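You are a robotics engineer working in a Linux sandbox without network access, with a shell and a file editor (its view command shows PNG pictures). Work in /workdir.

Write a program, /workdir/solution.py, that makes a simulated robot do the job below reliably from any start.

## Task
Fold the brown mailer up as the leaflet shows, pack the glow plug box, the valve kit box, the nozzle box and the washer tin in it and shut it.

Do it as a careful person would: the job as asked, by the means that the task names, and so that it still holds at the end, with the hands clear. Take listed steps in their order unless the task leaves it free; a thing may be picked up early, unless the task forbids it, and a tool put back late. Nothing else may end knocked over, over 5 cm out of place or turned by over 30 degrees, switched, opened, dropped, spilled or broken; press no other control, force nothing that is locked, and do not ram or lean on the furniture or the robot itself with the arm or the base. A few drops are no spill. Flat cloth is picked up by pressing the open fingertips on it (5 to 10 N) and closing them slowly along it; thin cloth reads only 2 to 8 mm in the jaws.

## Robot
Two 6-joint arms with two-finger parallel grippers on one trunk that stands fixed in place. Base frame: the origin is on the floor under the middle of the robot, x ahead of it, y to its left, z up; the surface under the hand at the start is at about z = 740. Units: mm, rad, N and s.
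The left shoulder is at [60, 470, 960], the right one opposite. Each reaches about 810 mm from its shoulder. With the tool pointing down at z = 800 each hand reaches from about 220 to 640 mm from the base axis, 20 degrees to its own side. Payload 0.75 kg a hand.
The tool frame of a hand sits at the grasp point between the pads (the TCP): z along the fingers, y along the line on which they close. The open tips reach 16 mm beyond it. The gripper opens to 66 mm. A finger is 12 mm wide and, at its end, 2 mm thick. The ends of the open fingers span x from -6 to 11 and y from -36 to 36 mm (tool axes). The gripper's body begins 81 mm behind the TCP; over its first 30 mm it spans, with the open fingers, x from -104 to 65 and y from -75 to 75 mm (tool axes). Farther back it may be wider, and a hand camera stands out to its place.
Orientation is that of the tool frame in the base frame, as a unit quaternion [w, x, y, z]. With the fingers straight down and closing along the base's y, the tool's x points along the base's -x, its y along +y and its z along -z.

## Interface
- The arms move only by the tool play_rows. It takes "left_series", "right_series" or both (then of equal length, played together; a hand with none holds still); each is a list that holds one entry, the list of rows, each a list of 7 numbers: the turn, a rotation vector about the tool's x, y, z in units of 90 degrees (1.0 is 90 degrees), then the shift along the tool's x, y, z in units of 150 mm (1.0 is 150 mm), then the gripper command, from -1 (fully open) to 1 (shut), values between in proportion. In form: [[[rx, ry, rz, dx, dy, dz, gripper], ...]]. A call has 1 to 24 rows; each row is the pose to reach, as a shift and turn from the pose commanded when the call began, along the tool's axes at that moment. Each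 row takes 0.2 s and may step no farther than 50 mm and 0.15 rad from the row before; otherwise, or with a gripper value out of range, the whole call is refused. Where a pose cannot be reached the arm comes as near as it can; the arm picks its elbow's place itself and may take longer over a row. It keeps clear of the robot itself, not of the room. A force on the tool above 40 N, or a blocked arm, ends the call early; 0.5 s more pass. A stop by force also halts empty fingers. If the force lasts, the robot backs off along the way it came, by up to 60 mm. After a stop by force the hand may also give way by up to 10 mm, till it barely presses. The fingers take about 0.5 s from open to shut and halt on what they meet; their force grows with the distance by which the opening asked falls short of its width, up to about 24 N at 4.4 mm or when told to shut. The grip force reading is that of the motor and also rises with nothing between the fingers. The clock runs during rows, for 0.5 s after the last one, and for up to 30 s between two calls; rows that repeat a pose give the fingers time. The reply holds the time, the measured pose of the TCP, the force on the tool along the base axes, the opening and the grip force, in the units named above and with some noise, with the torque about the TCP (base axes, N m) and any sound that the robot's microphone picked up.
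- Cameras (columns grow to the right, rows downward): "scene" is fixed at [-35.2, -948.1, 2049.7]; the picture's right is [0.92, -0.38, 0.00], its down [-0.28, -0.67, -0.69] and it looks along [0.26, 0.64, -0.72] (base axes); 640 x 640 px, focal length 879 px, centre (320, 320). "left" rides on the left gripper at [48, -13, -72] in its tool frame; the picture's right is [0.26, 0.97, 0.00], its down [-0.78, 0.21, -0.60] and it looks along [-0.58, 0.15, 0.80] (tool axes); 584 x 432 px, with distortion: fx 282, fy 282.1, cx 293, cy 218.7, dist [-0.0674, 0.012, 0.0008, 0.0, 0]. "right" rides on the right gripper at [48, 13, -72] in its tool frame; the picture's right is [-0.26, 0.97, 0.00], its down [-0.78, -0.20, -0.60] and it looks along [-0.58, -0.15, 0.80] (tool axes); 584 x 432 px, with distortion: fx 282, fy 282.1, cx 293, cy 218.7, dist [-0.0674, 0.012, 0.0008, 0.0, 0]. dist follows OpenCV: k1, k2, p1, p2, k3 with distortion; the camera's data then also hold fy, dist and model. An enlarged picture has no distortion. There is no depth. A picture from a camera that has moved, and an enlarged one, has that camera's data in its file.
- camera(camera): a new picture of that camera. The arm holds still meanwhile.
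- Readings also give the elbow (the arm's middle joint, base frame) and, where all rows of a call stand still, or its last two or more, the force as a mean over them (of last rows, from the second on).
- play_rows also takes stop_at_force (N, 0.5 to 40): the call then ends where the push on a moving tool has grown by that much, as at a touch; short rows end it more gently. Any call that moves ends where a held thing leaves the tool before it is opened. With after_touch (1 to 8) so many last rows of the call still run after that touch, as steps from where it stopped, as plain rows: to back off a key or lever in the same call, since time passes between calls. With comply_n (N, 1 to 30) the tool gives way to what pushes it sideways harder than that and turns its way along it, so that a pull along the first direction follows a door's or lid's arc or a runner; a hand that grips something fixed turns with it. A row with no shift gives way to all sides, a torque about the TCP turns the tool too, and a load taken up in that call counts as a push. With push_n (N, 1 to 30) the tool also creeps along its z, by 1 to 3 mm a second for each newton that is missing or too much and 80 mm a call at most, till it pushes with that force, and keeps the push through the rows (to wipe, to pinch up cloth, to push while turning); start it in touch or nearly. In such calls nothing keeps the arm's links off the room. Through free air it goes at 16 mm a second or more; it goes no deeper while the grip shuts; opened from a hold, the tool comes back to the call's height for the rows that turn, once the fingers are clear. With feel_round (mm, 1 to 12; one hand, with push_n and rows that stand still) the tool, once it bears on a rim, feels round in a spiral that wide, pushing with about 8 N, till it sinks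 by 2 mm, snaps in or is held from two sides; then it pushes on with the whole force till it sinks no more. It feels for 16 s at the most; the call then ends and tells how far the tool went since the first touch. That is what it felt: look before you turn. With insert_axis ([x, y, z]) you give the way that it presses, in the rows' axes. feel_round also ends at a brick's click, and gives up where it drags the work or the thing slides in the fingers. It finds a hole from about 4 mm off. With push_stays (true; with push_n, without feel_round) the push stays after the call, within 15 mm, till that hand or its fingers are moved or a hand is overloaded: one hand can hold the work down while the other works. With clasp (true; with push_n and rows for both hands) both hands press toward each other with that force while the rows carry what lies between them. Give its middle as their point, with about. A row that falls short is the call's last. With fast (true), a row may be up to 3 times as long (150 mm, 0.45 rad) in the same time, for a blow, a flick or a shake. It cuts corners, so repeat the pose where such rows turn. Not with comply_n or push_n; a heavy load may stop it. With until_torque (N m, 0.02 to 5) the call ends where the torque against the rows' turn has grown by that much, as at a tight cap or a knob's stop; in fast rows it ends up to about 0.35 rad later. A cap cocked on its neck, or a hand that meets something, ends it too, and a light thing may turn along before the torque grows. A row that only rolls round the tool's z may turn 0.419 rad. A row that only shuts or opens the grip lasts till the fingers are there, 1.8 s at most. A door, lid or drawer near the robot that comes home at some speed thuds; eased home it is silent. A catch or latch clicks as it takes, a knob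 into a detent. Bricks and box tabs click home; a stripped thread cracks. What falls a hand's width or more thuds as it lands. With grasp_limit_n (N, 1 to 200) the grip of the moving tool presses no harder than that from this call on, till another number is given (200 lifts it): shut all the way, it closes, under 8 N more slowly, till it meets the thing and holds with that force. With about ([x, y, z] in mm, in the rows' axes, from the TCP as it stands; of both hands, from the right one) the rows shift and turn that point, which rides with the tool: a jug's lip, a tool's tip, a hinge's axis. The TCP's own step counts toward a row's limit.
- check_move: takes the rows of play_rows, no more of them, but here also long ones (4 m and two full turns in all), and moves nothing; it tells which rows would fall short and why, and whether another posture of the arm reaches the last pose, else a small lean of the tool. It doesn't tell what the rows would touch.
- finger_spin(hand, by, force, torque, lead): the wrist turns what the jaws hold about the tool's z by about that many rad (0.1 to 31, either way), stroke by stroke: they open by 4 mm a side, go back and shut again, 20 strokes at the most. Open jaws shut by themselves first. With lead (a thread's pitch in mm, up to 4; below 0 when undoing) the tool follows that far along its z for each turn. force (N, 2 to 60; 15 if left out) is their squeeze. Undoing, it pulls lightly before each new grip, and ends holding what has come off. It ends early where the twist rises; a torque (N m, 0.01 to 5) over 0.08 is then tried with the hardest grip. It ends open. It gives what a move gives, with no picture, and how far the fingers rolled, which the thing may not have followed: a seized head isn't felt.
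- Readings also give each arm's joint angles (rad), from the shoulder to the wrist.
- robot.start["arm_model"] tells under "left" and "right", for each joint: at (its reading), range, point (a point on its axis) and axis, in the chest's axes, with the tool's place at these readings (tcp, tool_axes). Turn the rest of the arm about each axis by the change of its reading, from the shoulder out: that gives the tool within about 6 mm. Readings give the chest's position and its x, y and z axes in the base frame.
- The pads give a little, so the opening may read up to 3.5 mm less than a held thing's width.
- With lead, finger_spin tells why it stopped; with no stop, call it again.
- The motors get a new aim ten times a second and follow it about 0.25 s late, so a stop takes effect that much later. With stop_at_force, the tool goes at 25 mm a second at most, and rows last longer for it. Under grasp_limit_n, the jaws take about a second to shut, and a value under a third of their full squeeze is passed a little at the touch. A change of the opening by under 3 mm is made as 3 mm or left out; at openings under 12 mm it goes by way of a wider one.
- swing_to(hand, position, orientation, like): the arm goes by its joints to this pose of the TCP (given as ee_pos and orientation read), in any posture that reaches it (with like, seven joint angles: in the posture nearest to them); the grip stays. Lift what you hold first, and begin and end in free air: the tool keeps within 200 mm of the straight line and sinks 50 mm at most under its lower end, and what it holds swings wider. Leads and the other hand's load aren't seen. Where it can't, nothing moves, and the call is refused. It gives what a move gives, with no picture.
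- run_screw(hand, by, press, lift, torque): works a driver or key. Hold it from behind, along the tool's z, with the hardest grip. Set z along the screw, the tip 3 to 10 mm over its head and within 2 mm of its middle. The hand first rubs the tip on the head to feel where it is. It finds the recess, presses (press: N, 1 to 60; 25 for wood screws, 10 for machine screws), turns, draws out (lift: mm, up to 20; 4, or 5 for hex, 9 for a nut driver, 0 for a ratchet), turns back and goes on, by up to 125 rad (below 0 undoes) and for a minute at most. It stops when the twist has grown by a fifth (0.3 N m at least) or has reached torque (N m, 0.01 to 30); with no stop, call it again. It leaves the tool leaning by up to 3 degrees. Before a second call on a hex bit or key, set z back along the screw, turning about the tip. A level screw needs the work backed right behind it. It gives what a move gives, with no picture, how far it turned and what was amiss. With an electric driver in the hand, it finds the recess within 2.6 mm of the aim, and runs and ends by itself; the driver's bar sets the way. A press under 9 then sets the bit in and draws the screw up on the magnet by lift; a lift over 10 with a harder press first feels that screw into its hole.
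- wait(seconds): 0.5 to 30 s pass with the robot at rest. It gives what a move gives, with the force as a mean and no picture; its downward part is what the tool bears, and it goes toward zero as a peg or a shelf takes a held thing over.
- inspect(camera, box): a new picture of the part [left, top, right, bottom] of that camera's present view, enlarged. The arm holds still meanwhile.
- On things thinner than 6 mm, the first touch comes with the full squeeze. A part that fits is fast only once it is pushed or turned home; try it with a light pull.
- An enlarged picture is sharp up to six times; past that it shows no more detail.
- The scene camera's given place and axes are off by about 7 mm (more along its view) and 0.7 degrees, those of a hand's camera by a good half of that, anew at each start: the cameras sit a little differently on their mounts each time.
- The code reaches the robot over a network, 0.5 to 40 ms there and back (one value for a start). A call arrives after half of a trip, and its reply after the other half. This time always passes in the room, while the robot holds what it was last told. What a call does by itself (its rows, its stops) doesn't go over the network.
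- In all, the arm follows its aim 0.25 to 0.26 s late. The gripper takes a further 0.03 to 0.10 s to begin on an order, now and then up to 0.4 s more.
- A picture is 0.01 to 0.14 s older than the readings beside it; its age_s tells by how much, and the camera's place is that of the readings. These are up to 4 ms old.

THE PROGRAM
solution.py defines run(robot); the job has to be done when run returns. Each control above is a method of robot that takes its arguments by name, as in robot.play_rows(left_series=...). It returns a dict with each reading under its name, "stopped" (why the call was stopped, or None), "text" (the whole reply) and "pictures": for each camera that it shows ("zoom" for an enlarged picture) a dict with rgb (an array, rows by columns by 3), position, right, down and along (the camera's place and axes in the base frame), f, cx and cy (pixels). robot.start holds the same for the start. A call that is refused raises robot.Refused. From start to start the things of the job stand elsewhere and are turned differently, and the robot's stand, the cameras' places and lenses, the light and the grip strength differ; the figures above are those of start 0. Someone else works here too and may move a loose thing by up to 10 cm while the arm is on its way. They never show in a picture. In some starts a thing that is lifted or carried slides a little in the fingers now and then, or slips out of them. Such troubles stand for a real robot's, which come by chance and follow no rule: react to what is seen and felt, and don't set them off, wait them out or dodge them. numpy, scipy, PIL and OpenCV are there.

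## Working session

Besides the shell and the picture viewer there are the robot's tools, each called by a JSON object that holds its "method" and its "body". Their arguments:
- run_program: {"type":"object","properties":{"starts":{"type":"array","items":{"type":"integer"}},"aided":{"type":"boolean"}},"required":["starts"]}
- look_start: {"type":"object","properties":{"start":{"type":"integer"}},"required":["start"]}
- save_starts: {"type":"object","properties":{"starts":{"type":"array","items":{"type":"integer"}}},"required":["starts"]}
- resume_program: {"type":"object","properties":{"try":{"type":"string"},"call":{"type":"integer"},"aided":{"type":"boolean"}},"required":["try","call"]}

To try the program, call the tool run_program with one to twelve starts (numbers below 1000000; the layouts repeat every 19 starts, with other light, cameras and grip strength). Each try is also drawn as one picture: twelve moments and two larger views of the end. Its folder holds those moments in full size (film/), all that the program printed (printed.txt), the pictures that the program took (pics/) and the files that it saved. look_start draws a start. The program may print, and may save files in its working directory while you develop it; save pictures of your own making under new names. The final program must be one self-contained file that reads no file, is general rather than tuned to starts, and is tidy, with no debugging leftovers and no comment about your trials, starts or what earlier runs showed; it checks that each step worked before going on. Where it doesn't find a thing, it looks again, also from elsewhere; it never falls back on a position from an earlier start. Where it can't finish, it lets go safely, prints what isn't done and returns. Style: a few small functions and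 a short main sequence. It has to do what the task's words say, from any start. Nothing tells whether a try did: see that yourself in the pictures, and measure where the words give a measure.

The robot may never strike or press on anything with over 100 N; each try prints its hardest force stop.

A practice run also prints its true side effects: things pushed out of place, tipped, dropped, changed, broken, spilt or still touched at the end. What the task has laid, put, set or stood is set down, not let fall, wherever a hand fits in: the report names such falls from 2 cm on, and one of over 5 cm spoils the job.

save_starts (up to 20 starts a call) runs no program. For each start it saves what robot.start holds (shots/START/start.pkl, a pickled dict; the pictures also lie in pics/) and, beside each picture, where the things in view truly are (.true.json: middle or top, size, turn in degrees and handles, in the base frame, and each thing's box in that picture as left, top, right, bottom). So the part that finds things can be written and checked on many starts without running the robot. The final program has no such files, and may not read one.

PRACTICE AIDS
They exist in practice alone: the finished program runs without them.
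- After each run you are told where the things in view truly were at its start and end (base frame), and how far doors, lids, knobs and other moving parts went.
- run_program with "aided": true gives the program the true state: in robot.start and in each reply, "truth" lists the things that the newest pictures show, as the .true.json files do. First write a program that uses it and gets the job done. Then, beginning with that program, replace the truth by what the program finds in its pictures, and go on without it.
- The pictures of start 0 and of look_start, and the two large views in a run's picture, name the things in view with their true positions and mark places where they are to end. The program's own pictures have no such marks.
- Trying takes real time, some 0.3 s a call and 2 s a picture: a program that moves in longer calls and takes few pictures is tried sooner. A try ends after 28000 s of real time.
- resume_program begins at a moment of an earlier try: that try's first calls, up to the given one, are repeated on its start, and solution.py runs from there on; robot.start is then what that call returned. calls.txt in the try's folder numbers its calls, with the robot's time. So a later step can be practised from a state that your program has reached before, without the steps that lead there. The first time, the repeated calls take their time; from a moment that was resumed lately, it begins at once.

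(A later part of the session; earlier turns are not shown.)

```bash
cd /workdir/dev; cat plan.py fold.py
```

```text
def dots(outline, step=8):
    """Points spread over a panel and along its outline."""
    grid = product(*[np.arange(a + step / 2, b, step) for a, b in zip(outline.min(0), outline.max(0))])
    rim = [p for a, b in zip(outline, np.roll(outline, -1, 0)) for p in np.linspace(a, b, int(np.linalg.norm(b - a) / step) + 1, endpoint=False)]
    return np.array([(*p, 1.5) for p in rim + [p for p in grid if cv2.pointPolygonTest(outline.astype("f4"), p, True) > 3]])


DOTS = [dots(panel[3]) for panel in PANELS.values()]
BLOCKS = np.array([[(-22, 17), (-75, 75), (-115, -88)], [(17, 61), (-25, 25), (-108, -87)],
                   [(-40, 25), (-30, 30), (-265, -113)], [(-115, -40), (-24, 24), (-153, -112)]], "f4")
BODY = np.array([p for block in BLOCKS for p in product(*[np.linspace(a, b, int((b - a) / 60) + 2) for a, b in block])])
HANDS = np.array([hand(lean, toward, spin) for lean in (0, 14, 28, 40, 50, 62, 75) for toward in range(0, 360 if lean else 1, 20 if lean > 20 else 45)
                  for spin in range(0, 360, 15)])


def jaws(gap):
    """The corners of the fingers."""
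    return np.array([(x, s * (y + gap / 2), z) for z, xs, ys in ((0, (-5, 5), (0, 2.4)), (-62, (-28, 20), (5, 27))) for x in xs for y in ys for s in (1, -1)])


def placed(points, p, R):
    return np.asarray(p)[..., None, :] + points @ np.swapaxes(R, -1, -2)


def cloud(mailer, names):
    """Points on those parts of the named panels that stand above the table."""
    P = np.vstack([D @ R.T + t for name, D, R, t in zip(NAMES, DOTS, *mailer.frames()) if name in names] + [UP * 9999])
    return P[P[:, 2] > TABLE + 8]


def seen_from(p, R, P):
    """The x, y and z of points in the tool's axes, for one pose or for many."""
    return [R[..., k].astype("f4") @ P.T.astype("f4") - (R[..., k] * p).sum(-1, keepdims=True).astype("f4") for k in range(3)]


def off_body(p, R, P):
    """How near the points come to the hand's body."""
    x, y, z = seen_from(p, R, P)
    return np.min([np.maximum(np.maximum(abs(x - m[0]) - h[0], abs(y - m[1]) - h[1]), abs(z - m[2]) - h[2]).min(-1)
                   for m, h in zip(BLOCKS.mean(2), np.ptp(BLOCKS, axis=2) / 2)], 0)


def off_fingers(p, R, gap, P):
    """How near the points come to the fingers."""
    far = np.linalg.norm(P - np.reshape(p, (-1, 3)).mean(0), axis=1) - np.ptp(np.reshape(p, (-1, 3)), axis=0).max()
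    x, y, z = seen_from(p, R, P[far <= max(110, far.min())])
    f = (z / -62).clip(0, 1)
    return np.maximum(np.maximum(abs(x + 4 * f) - 5 - 19 * f, abs(abs(y) - gap / 2 - 1.2 - 14.8 * f) - 1.2 - 9.8 * f), abs(z + 44) - 44).min(-1)


def crowding(job, arm, p, R, gap, mailer, touched=(), berth=5, shared=True):
    """A cost for each pose that grows as the hand nears the room's things, the other hand and panels it is not to touch."""
    other, wide = job.right if arm is job.left else job.left, min(3.2 * berth, max(15, berth))
    rival = placed(np.vstack([BODY, jaws(other.opening)]), *other.pose) + 9999 * (not shared)
    clear = [(job.bench.headroom(placed(BODY, p, R)).min(-1) - 4) / 18,
             job.bench.headroom(placed(jaws(gap), p, R)).min(-1) / berth + 1.2 * (berth < 6),
             np.minimum(off_body(p, R, rival), off_fingers(p, R, gap, rival)) / 25 - 0.5,
             off_body(p, R, cloud(mailer, NAMES)[::2]) / wide - 0.15,
             off_fingers(p, R, gap, cloud(mailer, set(NAMES) - set(touched))) / berth - 0.3]
    CLEAR[:] = clear
    return 4 * (1 - np.min(clear, 0).clip(-1, 1)) ** 2


def strain(q, room):
    """A cost that grows as the arm nears the limits of its joints or a straight wrist."""
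    bend = q[..., 4]
    return np.max([0.2 * (bend < 0), 1 - room / 0.5, 1 - abs(bend) / 0.7, 99 * ((room < 0.08) | (abs(bend) < 0.2))], 0)


def choose(job, arm, build, options, touched=()):
    """The option that suits the arm best, with the joint angles it begins at. Each option begins with its own cost."""
    best = (6, None, None)
    for (own, *option), bend in product(sorted(options), (1, -1)):
        if own >= best[0]:
            break
        ways, mailers = build(*option)
        solved = [arm.solve(p, R, np.full(6, bend)) for p, R, *_ in ways]
        cost = own + max(strain(*s) for s in solved) + 9 * (np.abs(np.diff([q for q, _ in solved], axis=0)) > 1.3).any()
        if cost < best[0] and (cost := cost + max(crowding(job, arm, *w[:3], m, touched) for w, m in zip(ways, mailers))) < best[0]:
            best = (cost, option, solved[0][0])
    log('choose', round(best[0], 2), best[1])
    if best[0] > 4: explain(job, arm, build, ([best[1]] if best[1] else []) + [o[1:] for o in sorted(options)[:2]], touched)
    if best[1] is None:
        raise Failed(f"the {arm.name} hand has no way to get there")
    job.costs.append(best[0])
    return best[1:]


def thread(job, arm, stages, touched=()):
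    """Picks one of HANDS for each stage (positions, own costs, opening, mailer), so that the arm passes easily through them all."""
    total, before, picks = np.zeros(1), None, []
    for p, own, gap, mailer in stages:
        q, room = map(np.concatenate, zip(*[arm.solve(p, HANDS, np.full(6, bend)) for bend in (1, -1)]))
        cost = np.tile(own, 2) + strain(q, room)
        index = np.flatnonzero(cost < cost.min() + 6)
        q, cost, index = q[index], cost[index], index % len(HANDS)
        once, again = np.unique(index, return_inverse=True)
        cost += crowding(job, arm, p[once], HANDS[once], gap, mailer, touched)[again]
        step = np.zeros((len(q), 1)) if before is None else cdist(q, before, "sqeuclidean")
        step = total + 1.5 * step + 4 * step ** 2
        picks.append((index, step.argmin(1), q, cost))
        total, before = cost + step.min(1), q
    k, chosen = total.argmin(), []
    for index, back, q, cost in picks[::-1]:
        chosen.insert(0, (HANDS[index[k]], q[k], cost[k]))
        k = back[k]
    log('thread', round(total.min(), 2), [(round(float(c[2]), 1), *leaning(job, c[0])) for c in chosen])
    return total.min() / len(stages), [c[0] for c in chosen], chosen[0][1]


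def go(job, arm, q, laden=False):
    """Takes the hand to joint angles above the work, by the lowest clear way."""
    def leg(a, b, step):
        n = int(max(np.abs(b - a)[:5] @ vec(500, 500, 400, 200, 240), np.abs(b - a).sum() * 200) / step) + 1
        return [a + (b - a) * k / n for k in range(1, n + 1)]

    def path(lift, step):
        a, b = np.clip([arm.aim - lift, q - lift], *(arm.limits + (0.08, -0.08)).T + arm.zero)
        return leg(arm.aim, a, step / 2) + leg(a, b, step) + leg(b, q, step / 2)

    def crowded(lift):
        p, R = map(np.array, zip(*[arm.chain(a)[:2] for a in path(lift, 40)]))
        return crowding(job, arm, p, R, 66, job.mailer, (), 25 + 10 * laden).sum() + lift[1] * (1 + 9 * laden)

    if not job.real:
        return job.swing(arm, q)
    mark(job, str(job.robot.n), True)
    lift = min((vec(0, a, -a * b, 0, 0, 0) for a, b in ((0, 0), (0.12, 0), (0.25, 0), (0.4, 0), (0.3, 0.5), (0.55, 0.5))), key=crowded)
    log('go', lift[1:3], round(crowded(lift), 1), len(path(lift, 70)))
    rows = [(a, arm.gap if k < 2 or laden else 66, np.zeros(3)) for k, a in enumerate(path(lift, 70 - 30 * laden) + [q] * 2)]
    job.play(arm, rows, fast=True)


def loose(job):
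    angles = job.mailer.angles
    return [name for name in NAMES if angles["back" if name == "lid" else name] > 3 and name not in job.locked]


def refit(job, view, mailer, spread):
    m, quality = fit(view, mailer.levelled(), dict.fromkeys(loose(job), 6), (20, 12, 7, 4, 3, 2), spread)
    log('look', round(quality, 2), view.matched[1].sum(), job.mailer.R.T @ (m.p - job.mailer.p), round(m.bearing - job.mailer.bearing, 1))
    overlay(view, m, '%03d' % job.robot.n)
    return m, quality


def look(job, arm):
    """Sets the mailer's place right by what the hand sees from where it is. Tells whether the mailer may still be there."""
    view = job.picture(arm)
    mailer, quality = refit(job, view, job.mailer, (5, 5, 2, 0.008, 0.008, 0.02))
    if quality > 0.45:
        job.mailer = mailer
    return quality > 0.25 or len(view.matched[0]) < 60 or FAKE(job)


def arrive(job, arm, q):
    go(job, arm, q)
    if job.real and not look(job, arm):
        raise Failed("the mailer is not where it was")


def vantage(job, arm, names, tried):
    """Takes the hand to a new place from which its camera sees the mailer well, and the named panels best."""
    def worth(k):
        view.p, view.R = arm.eye(q[k])
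        seen, clear = visible(view, job.mailer, among)
        uv = view.project(P)
        n = (view.project(P + cross(out, normal)) - uv)[:, ::-1] * (1, -1)
        J = ((view.project(nudged) - uv) * n).sum(2) * seen * (0.3 + clear) / (np.linalg.norm(n, axis=1) + 1e-6)
        doubt = np.diag(np.linalg.inv(J @ J.T / 16 + np.eye(len(J))))[:3 + len(names)]
        return -np.log(doubt + 0.015).sum() - cost[k]

    view, among = View(job.robot.start["pictures"][arm.name], arm.eye(arm.q)), slice(None, None, 3)
    view.hide_fingers(*arm.pose, 66)
    (P, out, normal), angles = (a[among] for a in job.mailer.rim(view.p)), job.mailer.angles
    nudged = np.array([job.mailer.bent({name: angles.get(name, 0) + 4}).rim(view.p)[0][among] for name in dict.fromkeys(["dx", "dy", "turn", *names, *loose(job)])])
    target = np.mean([P.mean(0)] + [job.mailer.frame(name)[0] for name in names], 0)
    p = job.station(arm, target, HANDS, 290)
    q, room = arm.solve(p, HANDS, arm.aim)
    cost = strain(q, room) + np.linalg.norm(q - arm.aim, axis=1) / 6 + crowding(job, arm, p, HANDS, 66, job.mailer, (), 30)
    cost += sum((2 - np.linalg.norm(p + HANDS @ arm.mount[0] - eye, axis=1) / 90).clip(0, 1) * 3 for eye in tried)
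    usable = np.flatnonzero(cost < cost.min() + 1)
    go(job, arm, q[max(usable[::len(usable) // 60 + 1], key=worth)])


def survey(job, arm, *names):
    """Finds the mailer's place anew from a good viewpoint, and measures the named creases."""
    tried, half = [], 36
    for _ in range(5):
        vantage(job, arm, names, tried)
        view, scores = job.picture(arm), {}
        tried.append(view.p)
        mailer = locate(view, job.mailer.levelled(), half, np.arange(-half, half + 1, 12) / 3)
        mailer = fit(view, mailer, {}, (10, 6, 4, 3), (10, 10, 2, 0.008, 0.008, 0.05))[0]
        for name in names:
            angle, scores[name] = gauge(view, mailer, name); log('gauge', name, angle, round(scores[name], 1), T(job, name)[name])
            if scores[name] > 2:
                mailer.angles[name] = angle
        mailer, quality = refit(job, view, mailer, (5, 5, 2, 0.008, 0.008, 0.02))
        if quality > 0.45:
            job.mailer, names = mailer, [name for name in names if scores[name] <= 2]
            if not names:
                return
        half = 12 if quality > 0.45 else 108
    raise Failed("the mailer could not be made out")


def lever(job, name, spots):
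    """With one fingertip pressed down behind the crease and the other at the panel's edge, the hand rolls and raises the panel."""
    def pose(place, roll, gap=66, up=0, press=0, squeeze=0, out=0):
        (spot, spin, pitch), (p, R) = place, job.mailer.bent({name: 0}).frame(name)
        axes = Ry(-roll) @ Rx(pitch) @ Rz(spin) @ DOWN
        tip = vec(out - back, spot, 1.5 + up + abs(pitch) / 12) + gap / 2 * np.sign(axes[0, 1]) * axes[:, 1] * (1, -1, 1)
        return p + R @ (tip + fix), R @ axes, gap - squeeze, -press * UP

    def build(most, *place):
        return ([pose(place, 0, up=60)] + [pose(place, roll, gap, 4 * (roll < 0)) for roll in (-7, most / 2, most)],
                [job.mailer.bent({name: start + most * k / 2}) for k in (0, 0, 1, 2)])

    def tips():
        (p, R), (crease, axes) = arm.pose, job.mailer.bent({name: 0}).frame(name)
        return sorted(((p + s * arm.opening / 2 * R[:, 1] - crease) @ axes for s in (1, -1)), key=lambda tip: tip[0])

    def touch(roll, up, out):
        job.move(arm, (None, None, None, np.zeros(3)), *[pose(place, roll, 66, up + z, press, out=out) for z, press in ((5, 0), (0, 0), (0, 9))], step=4, rest=1)
        return tips()

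    arm, start, fix, level = job.arm, job.mailer.angles[name], np.zeros(3), 0.5
    span = width(name) * np.cos(np.radians(start)) + start / 40
    back = min(12, 62 - span - start / 12)
    gap = back + span
    options = [((50 - most + abs(skew) + abs(pitch) / 2) / 10, most, spot, spin + skew, pitch)
               for most, spot, spin, skew, pitch in product((50, 44, 38), spots, (90, -90), (0, -10, 10), (0, -8, 8, -16, 16))]
    (most, *place), like = choose(job, arm, build, options, [name])
    arrive(job, arm, arm.solve(*pose(place, -2, up=25 + start)[:2], like)[0])
    job.move(arm, pose(place, 0, up=10, out=6))
    table = touch(-7, 5, 6)[1][2] if start < 4 else None
    for _ in range(3):
        miss = touch(5, 0, 0)[0][0] + back
        if abs(miss) < 1.3 + start / 20:
            break
        fix[0] -= miss
    job.move(arm, pose(place, 3, press=24), pose(place, level, press=24), step=4, rest=1)
    for _ in range(3 * (start < 4)):
        height = tips()[1][2] - table; log('lifter', np.array([miss, level, height]))
        if 0.2 < height < 1.3:
            break
        level += 0.75 - height
        job.move(arm, pose(place, level, press=24), rest=1)
    job.move(arm, pose(place, level, gap, 0, 24, 7), step=2, rest=3, grasp_limit_n=8); dbg(job, 'shut')
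    job.move(arm, *[pose(place, roll, gap, 0, 24, 7) for roll in np.linspace(0, most, 13)[1:]], step=8, rest=2); dbg(job, 'peak')
    job.move(arm, pose(place, most / 2, gap, 0, 12), pose(place, most / 2, press=6), rest=1, step=10, grasp_limit_n=200)
    job.move(arm, pose(place, most / 4), pose(place, 0, up=8), pose(place, 0, up=62))
    return min(start + 18, 36)


def press(job, arm, spot, lean, force, touched=()):
    """Presses the shut fingers down on a spot of the mailer, if it can be with the hand leaning that far toward the mailer's left."""
    def point(R, up):
        return job.mailer.at(*spot) + np.multiply.outer(up + np.abs(R[..., 2, :]) @ (5, 2.4, 0), UP)

    own = (1 + HANDS[..., 2] @ job.mailer.R @ Rx(-lean)[:, 2]) * (2 if lean else 8)
    cost, (_, R), like = thread(job, arm, [(point(HANDS, up), own, min(up, 66), job.mailer) for up in (80, 0)], touched)
    job.costs.append(cost)
    if cost > 4:
        raise Failed(f"the {arm.name} hand cannot press on the mailer")
    arrive(job, arm, like)
    job.move(arm, (None, None, 0), (), (point(R, 20), R), (point(R, 6),), step=20)
    job.move(arm, (point(R, 0),), (None, None, 0, -force * UP), step=4, rest=2)


def pin(job, arm, side, force):
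    """Holds the box down with both fingers laid across the top of a finished side wall."""
    def pose(lean, skew, spin, up=0, press=0):
        R = job.mailer.R @ hand(lean, 90 * s + skew, 90 * s + skew + spin)
        return job.mailer.at(-14, 82 * s, 65.5 + up), R, 48, -press * UP

    s = 1 if side == "L" else -1
    options = [(abs(lean - 62) / 15 + abs(skew) / 15, lean, skew, spin) for lean in (62, 55, 48) for skew in (0, -8, 8) for spin in (0, 180)]
    option, like = choose(job, arm, lambda *o: ([pose(*o, 55), pose(*o)], [job.mailer] * 2), options, job.locked)
    arrive(job, arm, like)
    job.move(arm, pose(*option, 6), step=15)
    job.move(arm, pose(*option), pose(*option, 0, force), step=3, rest=2); show(job, 'pin', arm)


def let_go(job, arm):
    p, R = arm.chain(arm.aim)[:2]
    job.move(arm, (p, R, None, np.zeros(3)), (p + 3 * UP,), (p + 10 * UP,), (p + 90 * UP,))


def withdraw(job, arm, distance):
    """Draws the hand back along its fingers, or as nearly so as the arm can."""
    p, R = arm.chain(arm.aim)[:2]
    for way in (-R[:, 2], (UP - R[:, 2]) / 1.7, UP):
        with suppress(Failed):
            return job.move(arm, (p - 15 * R[:, 2],), (p + distance * way,))


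def steps(course, size):
    """Crease angles along a course, which gives a list of angles for each crease, at most size degrees apart."""
    keys = np.array(list(course.values()), float).T
    rows = [keys[:1]] + [np.linspace(a, b, int(np.abs(b - a).max() / size) + 2)[1:] for a, b in zip(keys, keys[1:])]
    return [dict(zip(course, row)) for row in np.vstack(rows)]


def twist(job, name, grips, course, touched=()):
    """Grips a panel by its faces and takes the creases along a course. Grips are (cost, u, v, slant in the panel's plane)."""
    def pose(angles, u, v, slant, flip, gap=0, out=0):
        p, R = first.bent(angles).frame(name)
        axes = R @ Rz(slant) @ Ry(-90) @ Rz(90 * flip)
        return p + R @ vec(u, v, 0) - out * axes[:, 2], axes, gap

    def astride(out, u, v, *rest):
        R, (p, axes) = pose(states[0], u, v, *rest)[1], first.frame(name)
        spread = (width(name) - u) * axes[:, 0] @ R[:, 1]
        p, gap = p + axes @ vec(u, v, 0) + R @ vec(0, spread / 2, out * (u - width(name) - 25)), abs(spread) + 26
        return p + max(0, TABLE + 1 - placed(jaws(gap), p, R)[:, 2].min()) * UP, R, gap

    def build(*grip):
        return [astride(1.3, *grip), astride(0, *grip)] + [pose(s, *grip) for s in states], [first.bent(s) for s in [{}, {}] + states]

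    arm, first, states = job.arm, job.mailer, steps(course, 28)
    grip, like = choose(job, arm, build, [(*g, flip) for g in grips for flip in (1, -1)], [name, *touched])
    arrive(job, arm, like)
    first = job.mailer
    job.move(arm, astride(1, *grip), astride(0, *grip), step=12)
    job.move(arm, pose(states[0], *grip, 16), step=5, rest=1)
    job.move(arm, pose(states[0], *grip), rest=3, grasp_limit_n=200); log('gripped', arm.opening)
    fine = steps({k: v[:-1] for k, v in course.items()}, 6)
    for k in range(0, len(fine), 8):
        if arm.opening < 0.8:
            raise Failed(f"the {name} panel is not in the grip")
        job.move(arm, *[pose(s, *grip) for s in fine[k:k + 8]], step=10)
        job.mailer = first.bent(fine[k:k + 4][-1])
    job.move(arm, (), rest=5)
    job.move(arm, *[pose(s, *grip) for s in steps({k: v[-2:] for k, v in course.items()}, 9)], pose(states[-1], *grip, 30), rest=2)
    job.mailer = first.bent(states[-1])
    withdraw(job, arm, 100 - grip[0])


def against(mailer, name, u, v, R):
    """Where the shut fingers touch a panel's outer face u from its crease, or else its far edge, and how steeply they meet that edge."""
    (p, axes), far = mailer.frame(name), width(name)
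    x, y, z = np.moveaxis(axes.T @ R, -1, 0)
    ahead = cross(vec(0, 1, 0), z) / (np.hypot(z[..., :1], z[..., 2:]) + 1e-6)
    half = lambda way, k: abs((x * way).sum(-1, keepdims=True)) * (5 + 0.3 * k) + abs((y * way).sum(-1, keepdims=True)) * (2.4 + 0.4 * k)
    tip, flank = (half(ahead, k) * ahead - k * z for k in (0, far - u))
    steep = np.arctan2((flank - tip)[..., 2:], (flank - tip)[..., :1]).clip(0)
    local = np.where(steep > 0, vec(far, 0, 0) - flank * (1, 0, 1), (u - tip) * (1, 0, 0) - half(UP, 0) * UP)
    return p + (local + vec(0, v, -1.5)) @ axes.T, steep[..., 0]


def sweep(job, name, spots, course, release, touched=(), dwell=3):
    """Pushes a panel's outer face along a course with the shut fingers, and eases it back to the share release of the way.

    Spots are (cost, u, v); like the creases' angles, u and v may be lists of values along the way."""
    def state(f, spot):
        now = lambda values: np.interp(f, np.linspace(0, 1, np.size(values)), np.ravel(values))
        return job.mailer.bent({k: now(v) for k, v in course.items()}), name, *map(now, spot)

    def stage(m, *spot, out=0):
        p, steep = against(m, *spot, HANDS)
        return p - out * HANDS[..., 2], steep + (0.5 - off_fingers(p, HANDS, 0, cloud(m, [name, *touched]))).clip(0) / 2, min(out, 66), m

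    def route(own, *spot):
        cost, hands, like = thread(job, arm, [stage(*state(0, spot), out=70)] + [stage(*state(f, spot)) for f in keys], [name, *touched])
        return own + cost, spot, Slerp(keys, Rotation.from_matrix(hands[1:])), like

    def pose(f, off=0, out=0):
        R, (m, *rest) = hands(f).as_matrix(), state(f, spot)
        return against(m, *rest, R)[0] - off * m.frame(name)[1][:, 2] * (1, 1, 0) - out * R[:, 2], R, 0, -m.angles.get("press", 0) * UP

    arm, span = job.arm, sum(np.abs(np.diff(v)).sum() for v in course.values())
    keys, fine = (np.linspace(0, 1, int(span / size) + 2) for size in (16, 6))
    cost, spot, hands, like = min((route(*s) for s in spots), key=lambda r: r[0])
    job.costs.append(cost)
    if cost > 4:
        raise Failed(f"the {arm.name} hand has no way to fold the {name}")
    arrive(job, arm, like)
    job.move(arm, (None, None, 0), (), (), pose(0, 4, 20), pose(0, 4), step=14)
    for part in np.array_split(fine, PARTS[0]):
        job.move(arm, *map(pose, part), step=15); dbg(job, 'sweep')
        if 'parts' in DEBUG: show(job, ''); cam(job)
    job.wait(dwell); dbg(job, 'peak')
    job.move(arm, *map(pose, fine[fine > release][::-2]), pose(release, 4), step=20)
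    withdraw(job, arm, 70)


def roll_over(job, side):
    """One finger bends the inner wall over the ears while the other backs the outer wall, till the two walls are pinched together."""
    def state(row):
        return job.mailer.bent(dict(zip(names, row)))

    def pose(row, v, pitch, flip, out=0):
        (p, R), (foot, wall) = state(row).frame(names[2]), state(row).frame(names[0])
        axes = job.mailer.R @ Rz(90 if side == "L" else -90) @ Ry(row[4]) @ Rx(pitch)
        across = axes[:, 0]
        tip = p + R @ vec(row[3], v, -1.5 + 2.4 * min(0, R[:, 2] @ across))
        gap = min(66, ((tip - foot) @ wall[:, 2] + 1.5) / max(0.01, -wall[:, 2] @ across) + row[5])
        return tip + across * gap / 2 + out * axes[:, 2], axes @ Rz(90 * flip) @ DOWN, gap

    def build(*option):
        return [pose(course[0], *option, 50)] + [pose(row, *option) for row in course], [job.mailer, *map(state, course)]

    arm, names = job.arm, [part + side for part in ("outer", "top", "inner")]
    outer, top, inner = (job.mailer.angles[name] for name in names)
    course = np.array([(outer - 6, top, inner, 36, 50, 12), (outer + 5, 62, 40, 36, 50, 9), (outer + 15, 62, 40, 36, 42, 0), (89, 62, 40, 38, 22, 0),
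                       (90, 80, 52, 38, 4, 0), (90, 88, 62, 38, -4, 0), (90, 85, 80, 36, -4, 0), (90, 78, 99, 35, 0, 0)])
    option, like = choose(job, arm, build, [(abs(v) / 60 + abs(pitch) / 40, v, pitch, flip) for v, pitch, flip in
                                            product(range(-30, 31, 15), range(-30, 31, 6), (1, -1))], names + ["front ear" + side, "back ear" + side])
    arrive(job, arm, like)
    job.move(arm, pose(course[0], *option), step=15)
    fine = np.vstack([np.linspace(a, b, 5)[1:] for a, b in zip(course, course[1:])])
    for part in np.array_split(fine, PARTS[0]):
        job.move(arm, *[pose(row, *option) for row in part], step=10)
        if 'parts' in DEBUG: show(job, '')
    job.heard = ""
    for _ in range(3):
        job.move(arm, *[(*pose(course[-1] + vec(0, 0, 0, 0, roll, 0), *option)[:2], 0, -force * UP) for roll, force in ((0, 0), (14, 5), (0, 10), (-10, 10), (0, 10))], step=5)
        show(job, 'pinch')
        if "click" in job.heard:
            break
    job.move(arm, (None, None, 0, 0 * UP))
    job.move(arm, (None, None, 40), rest=2)
    job.move(arm, (*pose(course[-1], *option, 80)[:2], 66))
```

```bash
cd /workdir/dev; cat sides.py lid.py place.py main.py dbg.py
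```

```text
def until(job, name, least, action, *arguments):
    """Repeats an action, which tells the angle it should leave, till the camera shows a crease bent far enough."""
    for k in range(5):
        if job.mailer.angles[name] >= least - 1.5 * k:
            return
        job.mailer.angles[name] = action(job, name, *arguments)
        if job.real:
            survey(job, job.arm, name)
    raise Failed(f"the {name} panel does not stay folded")


def hold(job, side):
    """The right hand keeps the mailer from sliding, by a side that is finished or still flat."""
    if job.held != side:
        stand_back(job)
        if "outer" + side in job.locked:
            pin(job, job.right, side, 22)
        else:
            press(job, job.right, (0, -185, 3), -45, 27)
        job.held = side


def lift_back(job, name):
    """Raises the back wall, and the lid with it, by its ear."""
    until(job, "back earL", 31, lever, (7,))
    hold(job, "R")
    grips = [(abs(slant + 37) / 30, 18, v, slant) for slant in range(-55, -19, 5) for v in (0, -6)]
    twist(job, "back earL", grips, {name: (job.mailer.angles[name], 25, 50, 70, 95, 46), "back earL": (56, 56, 50, 40, 30, 30)}, [name, "wingL"])
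    return 45


def fold_wall(job, name):
    start = job.mailer.angles[name]
    if name == "back":
        sweep(job, "lid", [(0, (30, 20, -5, -10), (70, 30))], {name: (start - 11, 152)}, 0.15, ["wingL", "back", "flap"], 25)
    else:
        sweep(job, name, [(0, 44, 45)], {name: (start * 0.9, 150)}, 0.35 * (start < 60), dwell=12)
    return 84


def raise_front(job):
    until(job, "front", 32, lever, (-40, 40))
    hold(job, "R")
    until(job, "front", 82, fold_wall)


def raise_back(job):
    until(job, "back", 38, lift_back)
    until(job, "innerL", 29, lever, (0, -4, 4))
    hold(job, "R")
    until(job, "back", 81, fold_wall)


def fold_ear(job, name, v):
    sweep(job, name, [(0, (41, 38), v)], {name: (job.mailer.angles[name] - 14, 160)}, 0.5 * (job.mailer.angles[name] < 20))
    return 88


def fold_side(job, side):
    s, names, ears = 1 if side == "L" else -1, [part + side for part in ("outer", "top", "inner")], ["back ear" + side, "front ear" + side]
    course = lambda *rows: dict(zip(names, zip(*rows)))
    grips = lambda u: [(abs(slant) / 50 + v / 100, u, s * v, s * slant) for slant in range(-16, 41, 8) for v in (8, 20, 32)]
    hold(job, "R" if side == "L" else "L")
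    if job.mailer.angles[names[0]] < 25:
        until(job, names[2], 29, lever, (0, -4, 4))
    for ear, v in zip(ears, (16, -16)):
        until(job, ear, 80, fold_ear, s * v)
    if job.mailer.angles[names[0]] < 25:
        twist(job, names[2], grips(37), course((2, 6, 62), (45, 6, 50), (92, 3, 28), (46, 2, 36)))
    if job.mailer.angles[names[1]] < 25:
        twist(job, names[2], grips(-11), course((62, 0, 3), (42, 60, 0), (34, 94, 0), (64, 58, 0), (48, 48, 10)), names + ears)
        job.mailer.angles.update(zip(names, (45, 44, 21)))
    if not job.locked:
        sweep(job, "front", [(0, 44, 50), (0, 44, -40)], {"front": (68, 100)}, 0, ears, 1)
        sweep(job, "flap", [(0, 20, 20)], {"back": (70, 98)}, 0.2, ["lid"], 1)
        job.mailer.angles.update(front=84, back=84)
    roll_over(job, side)
    if "click" not in job.heard:
        job.mailer.angles.update(zip(names, (55, 48, 52)))
        raise Failed("the side wall's tabs did not click home")
    job.locked += names + ears + ["front", "back"] * bool(job.locked)
    job.mailer.angles.update(dict.fromkeys(job.locked, 90))


def pinch(job, name, spot, course, slants, touched=()):
    """Bends a crease between the fingertips, which follow a spot on the panel and one on its parent, given by (u, v, the way back from the crease).

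    A row of the course holds the lid's angle, the crease's angle, the jaws' slack, the hand's least tilt against the parent and its push."""
    def state(row):
        return job.mailer.bent({"lid": row[0], name: row[1]})

    def pose(row, pitch, lag, flip, out=0):
        (crease, bent), flat = state(row).frame(name), state((row[0], 0)).frame(name)[1]
        tip = bent @ vec(*spot[:2], -1.5)
        x, _, z = tip @ flat + vec(spot[2], 0, 1.5)
        tilt = max(np.radians(row[3] + lag), np.arctan2(z, x))
        axes, gap = flat @ Ry(-np.degrees(tilt)) @ Rx(pitch), min(66, (z / np.sin(tilt) if tilt > 0.3 else np.hypot(x, z)) + row[2])
        return crease + tip - axes @ vec(gap / 2, 0, out + abs(pitch) / 12), axes @ Rz(90 * flip), gap, -row[4] * UP

    def build(*option):
        return [pose(course[0], *option, 50)] + [pose(row, *option) for row in course], [job.mailer, *map(state, course)]

    option, like = choose(job, job.arm, build, [(abs(pitch) / 50 + lag / 50, pitch, lag, flip) for pitch, lag in slants for flip in (1, -1)], ["lid", name, *touched])
    arrive(job, job.arm, like)
    job.move(job.arm, pose(course[0], *option), step=15)
    for part in np.array_split(np.vstack([np.linspace(a, b, 5)[1:] for a, b in zip(course, course[1:])]), PARTS[1]):
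        job.move(job.arm, *[pose(row, *option) for row in part], step=8); dbg(job, 'pinch')


def fold_wing(job, name):
    s, lid = 1 if name[-1] == "L" else -1, job.mailer.angles["lid"]
    if job.mailer.angles[name] < 55:
        grips = [(abs(slant - 45) / 30, 33, 3 * s, -slant * s) for slant in range(15, 76, 10)]
        twist(job, name, grips, {name: (job.mailer.angles[name], 126, 66)}, ["lid"])
    course = [(job.mailer.angles[name] - 6, 8), (95, 4), (130, 0), (168, 0), *[(168, 0)] * 3, (130, 3), (96, 12)]
    pinch(job, name, (32, 6 * s, 32), [(lid, angle, slack, 55, 0) for angle, slack in course], product(range(-60, 61, 15), (0, 17, 33)))
    withdraw(job, job.arm, 70)
    return 96


def fold_flap(job, name):
    grips = [(abs(slant) / 40 + abs(v) / 60, 30, v, slant) for slant in range(-30, 31, 15) for v in (0, -20, 20)]
    twist(job, name, grips, {name: (job.mailer.angles[name], 16, 71, 36), "lid": (job.mailer.angles["lid"], 9, 9, 1)}, ["lid"])
    return 35


def wing(job, side):
    if job.mailer.angles["wing" + side] < 88:
        hold(job, "R" if side == "L" else "L")
        until(job, "wing" + side, 90, fold_wing)


def shut(job):
    """Pinches the ridge between lid and flap, which steers the flap in behind the front wall; then the rear finger presses the lid home."""
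    until(job, "flap", 27, fold_flap)
    lid, flap = job.mailer.angles["lid"], job.mailer.angles["flap"]
    course = [(lid - 2, flap - 8, 10, 70, 0), (lid + 8, 65, 6, 70, 0), (lid + 10, 95, 3, 68, 0), (lid + 12, 120, -2, 68, 0), (35, 120, -3, 68, 0), (55, 120, -3, 64, 0),
              (70, 115, -3, 55, 0), (75, 75, 0, 0, 0), (82, 40, 0, 0, 0), (90, 0, 0, 0, 0), *[(91, -6, 0, -5, 12)] * 3]
    pinch(job, "flap", (33, 0, 34), course, product(range(-30, 31, 10), [0]), ["front"])
    let_go(job, job.arm)
    job.mailer = job.mailer.bent({"lid": 90, "flap": 90})


def footprint(mailer):
    """Points on the outline of the mailer's low parts, in its own axes."""
    P = Mailer(np.zeros(3), np.eye(3), mailer.angles).rim(1e5 * UP)[0][::2]
    return P[P[:, 2] < 45]


def passage(mailer, target, angle):
    """The course that turns the mailer by an angle about the middle of its footprint while it takes it to a place."""
    P, f = footprint(mailer), np.linspace(0, 1, 3 + int(abs(angle) / 20))
    middle = (P.min(0) + P.max(0)) / 2 @ mailer.R.T
    swung = np.array([middle - Rz(a) @ middle for a in f * angle])
    dx, dy, _ = (swung + np.outer(f, target.p - mailer.p - swung[-1])).T
    return {"dx": dx, "dy": dy, "turn": f * angle}


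def drag(job, course):
    """Slides the mailer with both fingertips pressed on its base."""
    def pose(state, lean, toward, spin, up=0, press=0):
        m = job.mailer.bent(state)
        return m.at(0, 0, 3 + up + 5 * np.sin(np.radians(lean))), m.R @ hand(lean, toward, toward + spin), 66, -press * UP

    def build(*option):
        return [pose(s, *option, up) for s, up in zip(ends, (80, 0, 0, 80))], [job.mailer.bent(s) for s in ends]

    arm, states = job.arm, steps(course, 20)
    ends = states[:1] * 2 + states[-1:] * 2
    option, like = choose(job, arm, build, [(lean / 60, lean, toward, spin) for lean in (0, 12, 24) for toward in range(0, 360, 30) for spin in (0, 180)])
    arrive(job, arm, like)
    job.move(arm, pose({}, *option, 5))
    job.move(arm, pose({}, *option), pose({}, *option, 0, 10), step=4, rest=1)
    job.move(arm, *[pose(s, *option, 0, 10) for s in states], step=10, rest=1)
    job.mailer = job.mailer.bent(states[-1])
    let_go(job, arm)


def shift(job, course):
    """Slides the mailer along a course, by its front wall once that stands."""
    if job.mailer.angles["front"] < 60:
        return drag(job, course)
    grips = [(abs(slant) / 40 + abs(v) / 80, 34, v, slant) for slant in (0, -15, 15) for v in (0, -30, 30)]
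    twist(job, "front", grips, {name: (*values, values[-1]) for name, values in course.items()})


def rehearse(job, mailer, action, *arguments):
    """How hard the hardest move of an action would be with the mailer in some place."""
    rehearsal = Rehearsal(job, mailer); QUIET.append(1)
    try:
        action(rehearsal, *arguments)
        return max(rehearsal.costs)
    except Failed as why:
        WHY[:] = [why, len(rehearsal.costs)]
        return np.inf
    finally: QUIET.pop(); SCAN[:] = np.round(rehearsal.costs[1:], 1)


def places(job, facings, distance, held):
    """Free places for the mailer, likeliest first: turned by about one of the facings from the left arm's line, about that far
    from its shoulder, and with the spot held (y) in the right hand's reach."""
    mailer, bench, found = job.mailer.levelled(), job.bench, []
    p = np.array(list(product(range(240, 541, 12), range(0, 421, 12), [TABLE])))
    (x, y, _), outline = (p - job.left.points[1]).T, footprint(mailer)
    for bearing in range(0, 360, 5) if mailer.angles["front"] >= 60 else [mailer.bearing]:
        P = placed(outline, p, Rz(bearing))
        clear = np.minimum(bench.aside(P), bench.support(P) + 30).min(1)
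        askew = np.min([abs((bearing - np.degrees(np.arctan2(y, x)) - facing + 180) % 360 - 180) for facing in facings], 0)
        stretch = np.linalg.norm((p + held * Rz(bearing)[:, 1] - job.right.points[1])[:, :2], axis=1)
        cost = askew / 12 + ((np.hypot(x, y) - distance) / 60) ** 2 + (stretch - 640).clip(0) ** 2 / 900 + (30 - clear).clip(0) ** 2 / 250
        found += [(c, *at, bearing) for c, at in zip(cost[clear > 4], p[clear > 4])]
    found = np.array(found).reshape(-1, 5)
    while len(found):
        best = found[found[:, 0].argmin()]
        yield Mailer(best[1:4], Rz(best[4]), mailer.angles)
        found = found[np.linalg.norm((found - best)[:, 1:] * (1, 1, 1, 4), axis=1) > 36]


def arrange(job, stage, wish):
    """Moves the mailer, if need be, to where a rehearsal shows that the hands can do a stage with ease."""
    def clear(course):
        return min(job.bench.aside(placed(outline, m.p, m.R)).min() for m in map(mailer.bent, steps(course, 8)))

    mailer = job.mailer.levelled()
    outline, best = footprint(mailer), (rehearse(job, mailer, *stage) - 0.5, None); log('here', mailer.p, round(mailer.bearing), best[0], np.array(SCAN), WHY)
    if best[0] > 1.5:
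        stand_back(job)
    for k, target in zip(range(16), places(job, *wish)):
        if best[0] < 1.5 + k / 4:
            break
        angle = (target.bearing - mailer.bearing + 180) % 360 - 180
        for course in [passage(mailer, target, a) for a in (angle, angle - 360 * np.sign(angle)) if abs(a) < 250]:
            cost = max(min(0, clear({"turn": (0, 0)})) - clear(course), 0) / 4; log('way', target.p, round(target.bearing), round(course["turn"][-1]), round(cost, 1))
            if cost < 4 and (cost := max(cost, rehearse(job, mailer, shift, course))) < best[0]:
                best = min(best, (max(cost, rehearse(job, target, *stage)), course), key=lambda b: b[0]); log('there', round(cost, 1), best[0], np.array(SCAN), WHY)
                if cost < 1.5:
                    break
    if best[1]:
        shift(job, best[1])
        survey(job, job.arm)
        job.mailer = job.mailer.levelled()
    elif np.isinf(best[0]):
        raise Failed("there is no place where the hands can do it")


def stand_back(job):
    """Lets go of whatever the hands hold or press, and parks them."""
    job.held = None
    for arm in job.arms:
        with suppress(Failed):
            if arm.load.any():
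                let_go(job, arm)
            elif off_fingers(*arm.pose, arm.opening, job.mailer.rim(1e5 * UP)[0]) < 25:
                job.move(arm, (None, None, max(arm.opening, 24)), rest=2)
                withdraw(job, arm, 90)
        park(job, arm)


STAGES = (("fold up the front wall", (raise_front,), ((50,), 410, -185)),
          ("fold up the back wall", (raise_back,), ((50,), 390, -185)),
          ("fold the left side", (fold_side, "L"), ((20,), 430, -185)),
          ("fold the left wing", (wing, "L"), ((30,), 420, -185)),
          ("fold the right side", (fold_side, "R"), ((200,), 400, 82)),
          ("fold the right wing", (wing, "R"), ((205,), 390, 82)),
          ("pack the things", (pack,), ((60,), 420, 0)),
          ("shut the lid", (shut,), ((60,), 420, 0)))


def attempt(job, stage, wish):
    """Does a stage. After a mishap it looks at the mailer anew and goes on from what it sees."""
    for tries_left in (2, 1, 0):
        try:
            arrange(job, stage, wish)
            return stage[0](job, *stage[1:])
        except Failed as why:
            log('FAILED', why)
            if not tries_left:
                raise
        stand_back(job)
        survey(job, job.arm, *loose(job))


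def finish(job, first=0, last=99):
    for k, (task, stage, wish) in list(enumerate(STAGES))[first:last]:
        try:
            attempt(job, stage, wish); mark(job, 's%d' % (k + 1))
        except Failed as why:
            print(f"Not done: {', '.join(task for task, *_ in STAGES[k:])}. The reason: {why}.")
            break
    stand_back(job)


import json, base64, zlib, pickle
np.set_printoptions(precision=1, suppress=True, linewidth=200)
QUIET = []; WHY = []
def log(*a):
    if QUIET and 'loud' not in DEBUG: return
    with open('log.txt', 'a') as f: print(*a, file=f)
ABBR = lambda n: ''.join(w[0] for w in n.replace('brown mailer ', '').split()).upper()
JOBS = [None]
class Spy:
    def __init__(s, robot, n): s.robot, s.n, s.start, s.Refused, s.T, s.scene, s.line = robot, n, robot.start, robot.Refused, {}, None, ''
    def __getattr__(s, name):
        def call(**k):
            try: r = getattr(s.robot, name)(**k)
            except s.Refused as e:
                log('  REFUSED', name, e); raise
            s.n += 1; s.last = r
            if 'scene' in r.get('pictures', {}): s.scene = r['pictures']['scene']
            extra = [l for l in r['text'].split('\n') if l and not l.startswith(('left_', 'right_', 'chest', 'clock', 'left joints', 'right joints', 'stops so'))]
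            if (extra or r['stopped']) and name not in ('camera', 'inspect'): log('  TXT', s.n, r.get('clock'), extra, r['stopped'])
            if r.get('truth'):
                T = {t['name']: t for t in r['truth']}; s.T.update(T); b = T.get('brown mailer')
                line = ' '.join('%s=%.0f' % (ABBR(n), t['now']) for n, t in sorted(T.items()) if 'now' in t and abs(t['now']) > .5) + ' ' + str(b and (*b['centre'], b['yaw']+90, b['tilt']))
                new = {ABBR(n): t['now'] for n, t in s.T.items() if 'now' in t}; old = s.line or {}
                if b: new.update(x=b['centre'][0], y=b['centre'][1], z=b['centre'][2], yaw=b['yaw']+90, tilt=b['tilt'])
                for k in ('nozzle box', 'valve kit box', 'glow plug box', 'washer tin'):
                    if k in T: new.update({k[:2]+'x': T[k]['centre'][0], k[:2]+'y': T[k]['centre'][1], k[:2]+'z': T[k]['centre'][2], k[:2]+'t': T[k]['tilt']})
                ch = {k: v for k, v in new.items() if abs(v - old.get(k, 0)) > (2.5 if v > 20 else 1.5)}
                if ch: log('   #%d' % s.n, ' '.join('%s=%.0f' % kv for kv in ch.items()))
                s.line = {**old, **ch}
            return r
        return call
def cam(job, c=None): job.robot.camera(camera=c or job.arm.name)
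def zoom(job, P, size):
    s = job.robot
    if s.scene is None: s.camera(camera='scene')
    c = s.scene; d = np.asarray(P, float)-c['position']; z = d@c['along']
    u, v = c['cx']+c['f']*(d@c['right'])/z, c['cy']+c['f']*(d@c['down'])/z; w = size/2*c['f']/z
    u = np.clip(u, w, 640-w); v = np.clip(v, w, 640-w)
    s.inspect(camera='scene', box=[int(u-w), int(v-w), int(u+w), int(v+w)])
def show(job, tag='', arm=None):
    if not job.real: return
    arm = arm or job.arm; m = job.mailer; p, R = arm.pose; pa, Ra = arm.chain(arm.aim)[:2]; r = arm.reply; h = R[:, 1]*arm.opening/2
    log(tag, r['clock'], 'tips', m.R.T@(p+h-m.at(0, 0)), m.R.T@(p-h-m.at(0, 0)), 'err', m.R.T@(p-pa), 'F', m.R.T@np.array(r.get(arm.name+'_mean force', r[arm.name+'_wrist_force'])), 'T', m.R.T@np.array(r[arm.name+'_torque'])*10, 'op', arm.opening, r[arm.name+'_finger_force'])
def overlay(view, m, tag):
    im = np.ascontiguousarray(view.picture['rgb'][..., ::-1]); im = (255*(im/255.)**.8).astype('u1')
    idx, ok = view.matched
    for (u, v), o in zip(view.project(m.rim(view.p)[0][idx]), ok): cv2.circle(im, (int(u*16), int(v*16)), 14, (255, 255, 0) if o else (0, 0, 255), -1, cv2.LINE_AA, 4)
    cv2.imwrite('ov_%s.jpg' % tag, im)
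def plain(o):
    if isinstance(o, Bench): return {'B': base64.b64encode(zlib.compress(pickle.dumps({k: np.round(v).astype('i2') if np.ndim(v) == 2 else v for k, v in vars(o).items()}))).decode()}
    if isinstance(o, Thing): return {'TH': plain(vars(o))}
    if isinstance(o, np.ndarray): return {'@': o.tolist()}
    if isinstance(o, tuple): return {'()': [plain(x) for x in o]}
    if isinstance(o, list): return [plain(x) for x in o]
    if isinstance(o, dict): return {k: plain(v) for k, v in o.items()}
    return o.item() if isinstance(o, np.generic) else o
def unplain(o):
    if isinstance(o, list): return [unplain(x) for x in o]
    if not isinstance(o, dict): return o
    if 'TH' in o:
        d = unplain(o['TH']); t = Thing(*[r for r in THINGS if r[0] == d['name']][0]); t.p, t.bearing = d['p'], d['bearing']; return t
    if 'B' in o:
        b = Bench.__new__(Bench); vars(b).update(pickle.loads(zlib.decompress(base64.b64decode(o['B'])))); return b
    return np.array(o['@']) if '@' in o else tuple(unplain(x) for x in o['()']) if '()' in o else {k: unplain(v) for k, v in o.items()}
ARMKEYS = 'offset q0 limits points axes R0 p0 zero lean load cmd aim gap mount lens wrist links'.split()
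def mark(job, name, quiet=False):
    st = dict(n=job.robot.n, arms=[{k: getattr(a, k) for k in ARMKEYS} for a in job.arms], place=(job.mailer.p, job.mailer.R), angles=job.mailer.angles, arm=job.arm.name,
              more={k: v for k, v in vars(job).items() if k not in ('robot', 'left', 'right', 'arms', 'arm', 'mailer', 'heard', 'costs')})
    json.dump(plain(st), open('mark_%s.json' % name, 'w')); log('@%s' % name) if quiet else log('== mark', name, job.robot.n, job.robot.last.get('clock'))
def begin(robot):
    st = unplain(globals().get('STATE'))
    spy = Spy(robot, st['n'] if st else 0); spy.last = robot.start
    if not st:
        JOBS[0] = Job(spy); return JOBS[0]
    job = JOBS[0] = Job.__new__(Job); job.robot, job.heard, job.arms, job.locked, job.costs, job.things, job.vacated, job.held = spy, '', [], [], [], [Thing(*r) for r in THINGS], [], None
    for name, d in zip(('left', 'right'), st['arms']):
        a = Arm.__new__(Arm); a.name, a.side = name, 1 if name == 'left' else -1; a.offset = np.zeros(3); a.halted = False; vars(a).update(d)
        if 'links' not in d:
            t, _, _, (_, s, e, _, w, _) = a.chain(np.zeros(6)); u = e-s; a.wrist, a.links = t-w, (np.linalg.norm(u), np.linalg.norm(w-e), np.arctan2(u[0], u[2]))
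        a.read(robot.start); job.arms.append(a)
    spy.start = {**robot.start, 'pictures': {h: robot.start.get('pictures', {}).get(h) or spy.camera(camera=h)['pictures'][h] for h in ('left', 'right')}} if 'ake' not in str(type(robot)) else robot.start
    job.left, job.right = job.arms; job.arm = getattr(job, st['arm']); job.mailer = Mailer(*st['place'], st['angles']); vars(job).update(st['more'])
    return job
TRUE = {'front': 'front wall', 'back': 'back wall', 'lid': 'lid', 'flap': 'tuck flap'}
for s_, w_ in (('L', 'left'), ('R', 'right')):
    TRUE.update({k+s_: w_+' '+v for k, v in {'front ear': 'front ear', 'back ear': 'back ear', 'wing': 'lid wing', 'outer': 'outer wall', 'top': 'wall top', 'inner': 'inner wall'}.items()})
def truth(job):
    for k, v in TRUE.items():
        t = job.robot.T.get('brown mailer '+v)
        if t: job.mailer.angles[k] = t['now']
DEBUG = []
def dbg(job, tag):
    if tag in DEBUG: show(job, tag)
    if tag+'!' in DEBUG: show(job, tag); cam(job)
PARTS = [1, 1]
QMIN = [0.7]
def T(job, *names): return {n: job.robot.T.get('brown mailer ' + TRUE[n], {}).get('now') for n in names}
FAKE = lambda job: 'ake' in str(type(job.robot.robot))
CLEAR = []
def why(job, arm, w, m, touched):
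    c = crowding(job, arm, *w[:3], m, touched); names = ['room', 'floor', 'rival']
    names += [min(NAMES, key=lambda n: off_body(*w[:2], cloud(m, [n]))), min(set(NAMES) - set(touched), key=lambda n: off_fingers(*w[:3], cloud(m, [n]))) + '/f']
    return '%s=%.1f' % (names[np.argmin(CLEAR)], c) if c > .3 else ''
def explain(job, arm, build, options, touched):
    if QUIET and 'loud' not in DEBUG: return
    for o, bend in product(options, (1, -1)):
        ways, ms = build(*o); out = []
        for w, m in zip(ways, ms):
            q, room = arm.solve(*w[:2], np.full(6, bend)); s = strain(q, room); jump = len(out) and np.abs(q - q_).max() > 1.3; q_ = q; out.append('JUMP' * int(jump) + ('%s' % q[2:] if s > .9 or 'q' in DEBUG else '') + why(job, arm, w, m, touched) * (bend > 0))
        log('  why', o, bend, '|'.join(out))
def draw_bench(job, path='bench.png'):
    b = job.bench; im = np.dstack([np.where(b.clear < 0, b.height * 2, 0), np.where(b.clear > 0, 80 + b.clear / 2, 0), 150 * (b.board > 0) + 100 * (b.support(np.indices(b.clear.shape).transpose(1, 2, 0) * 4 + b.corner) < 0)]).clip(0, 255).astype('u1')
    for i, j in ((job.mailer.rim(UP * 1e5)[0][:, :2] - b.corner) / 4).round().astype(int): im[i, j] = 255
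    cv2.imwrite(path, im[::-1, ::-1])
def leaning(job, R):
    z = -job.mailer.R.T @ R[:, 2]; lean, toward = np.degrees(np.arccos(np.clip(z[2], -1, 1))), np.degrees(np.arctan2(z[1], z[0]))
    x = turn(Rz(toward) @ vec(0, -np.radians(lean), 0)) @ job.mailer.R.T @ R[:, 0]
    return int(round(lean)), int(round(toward)), int(round(np.degrees(np.arctan2(x[1], x[0]))))
SCAN = []
LAST = []
```

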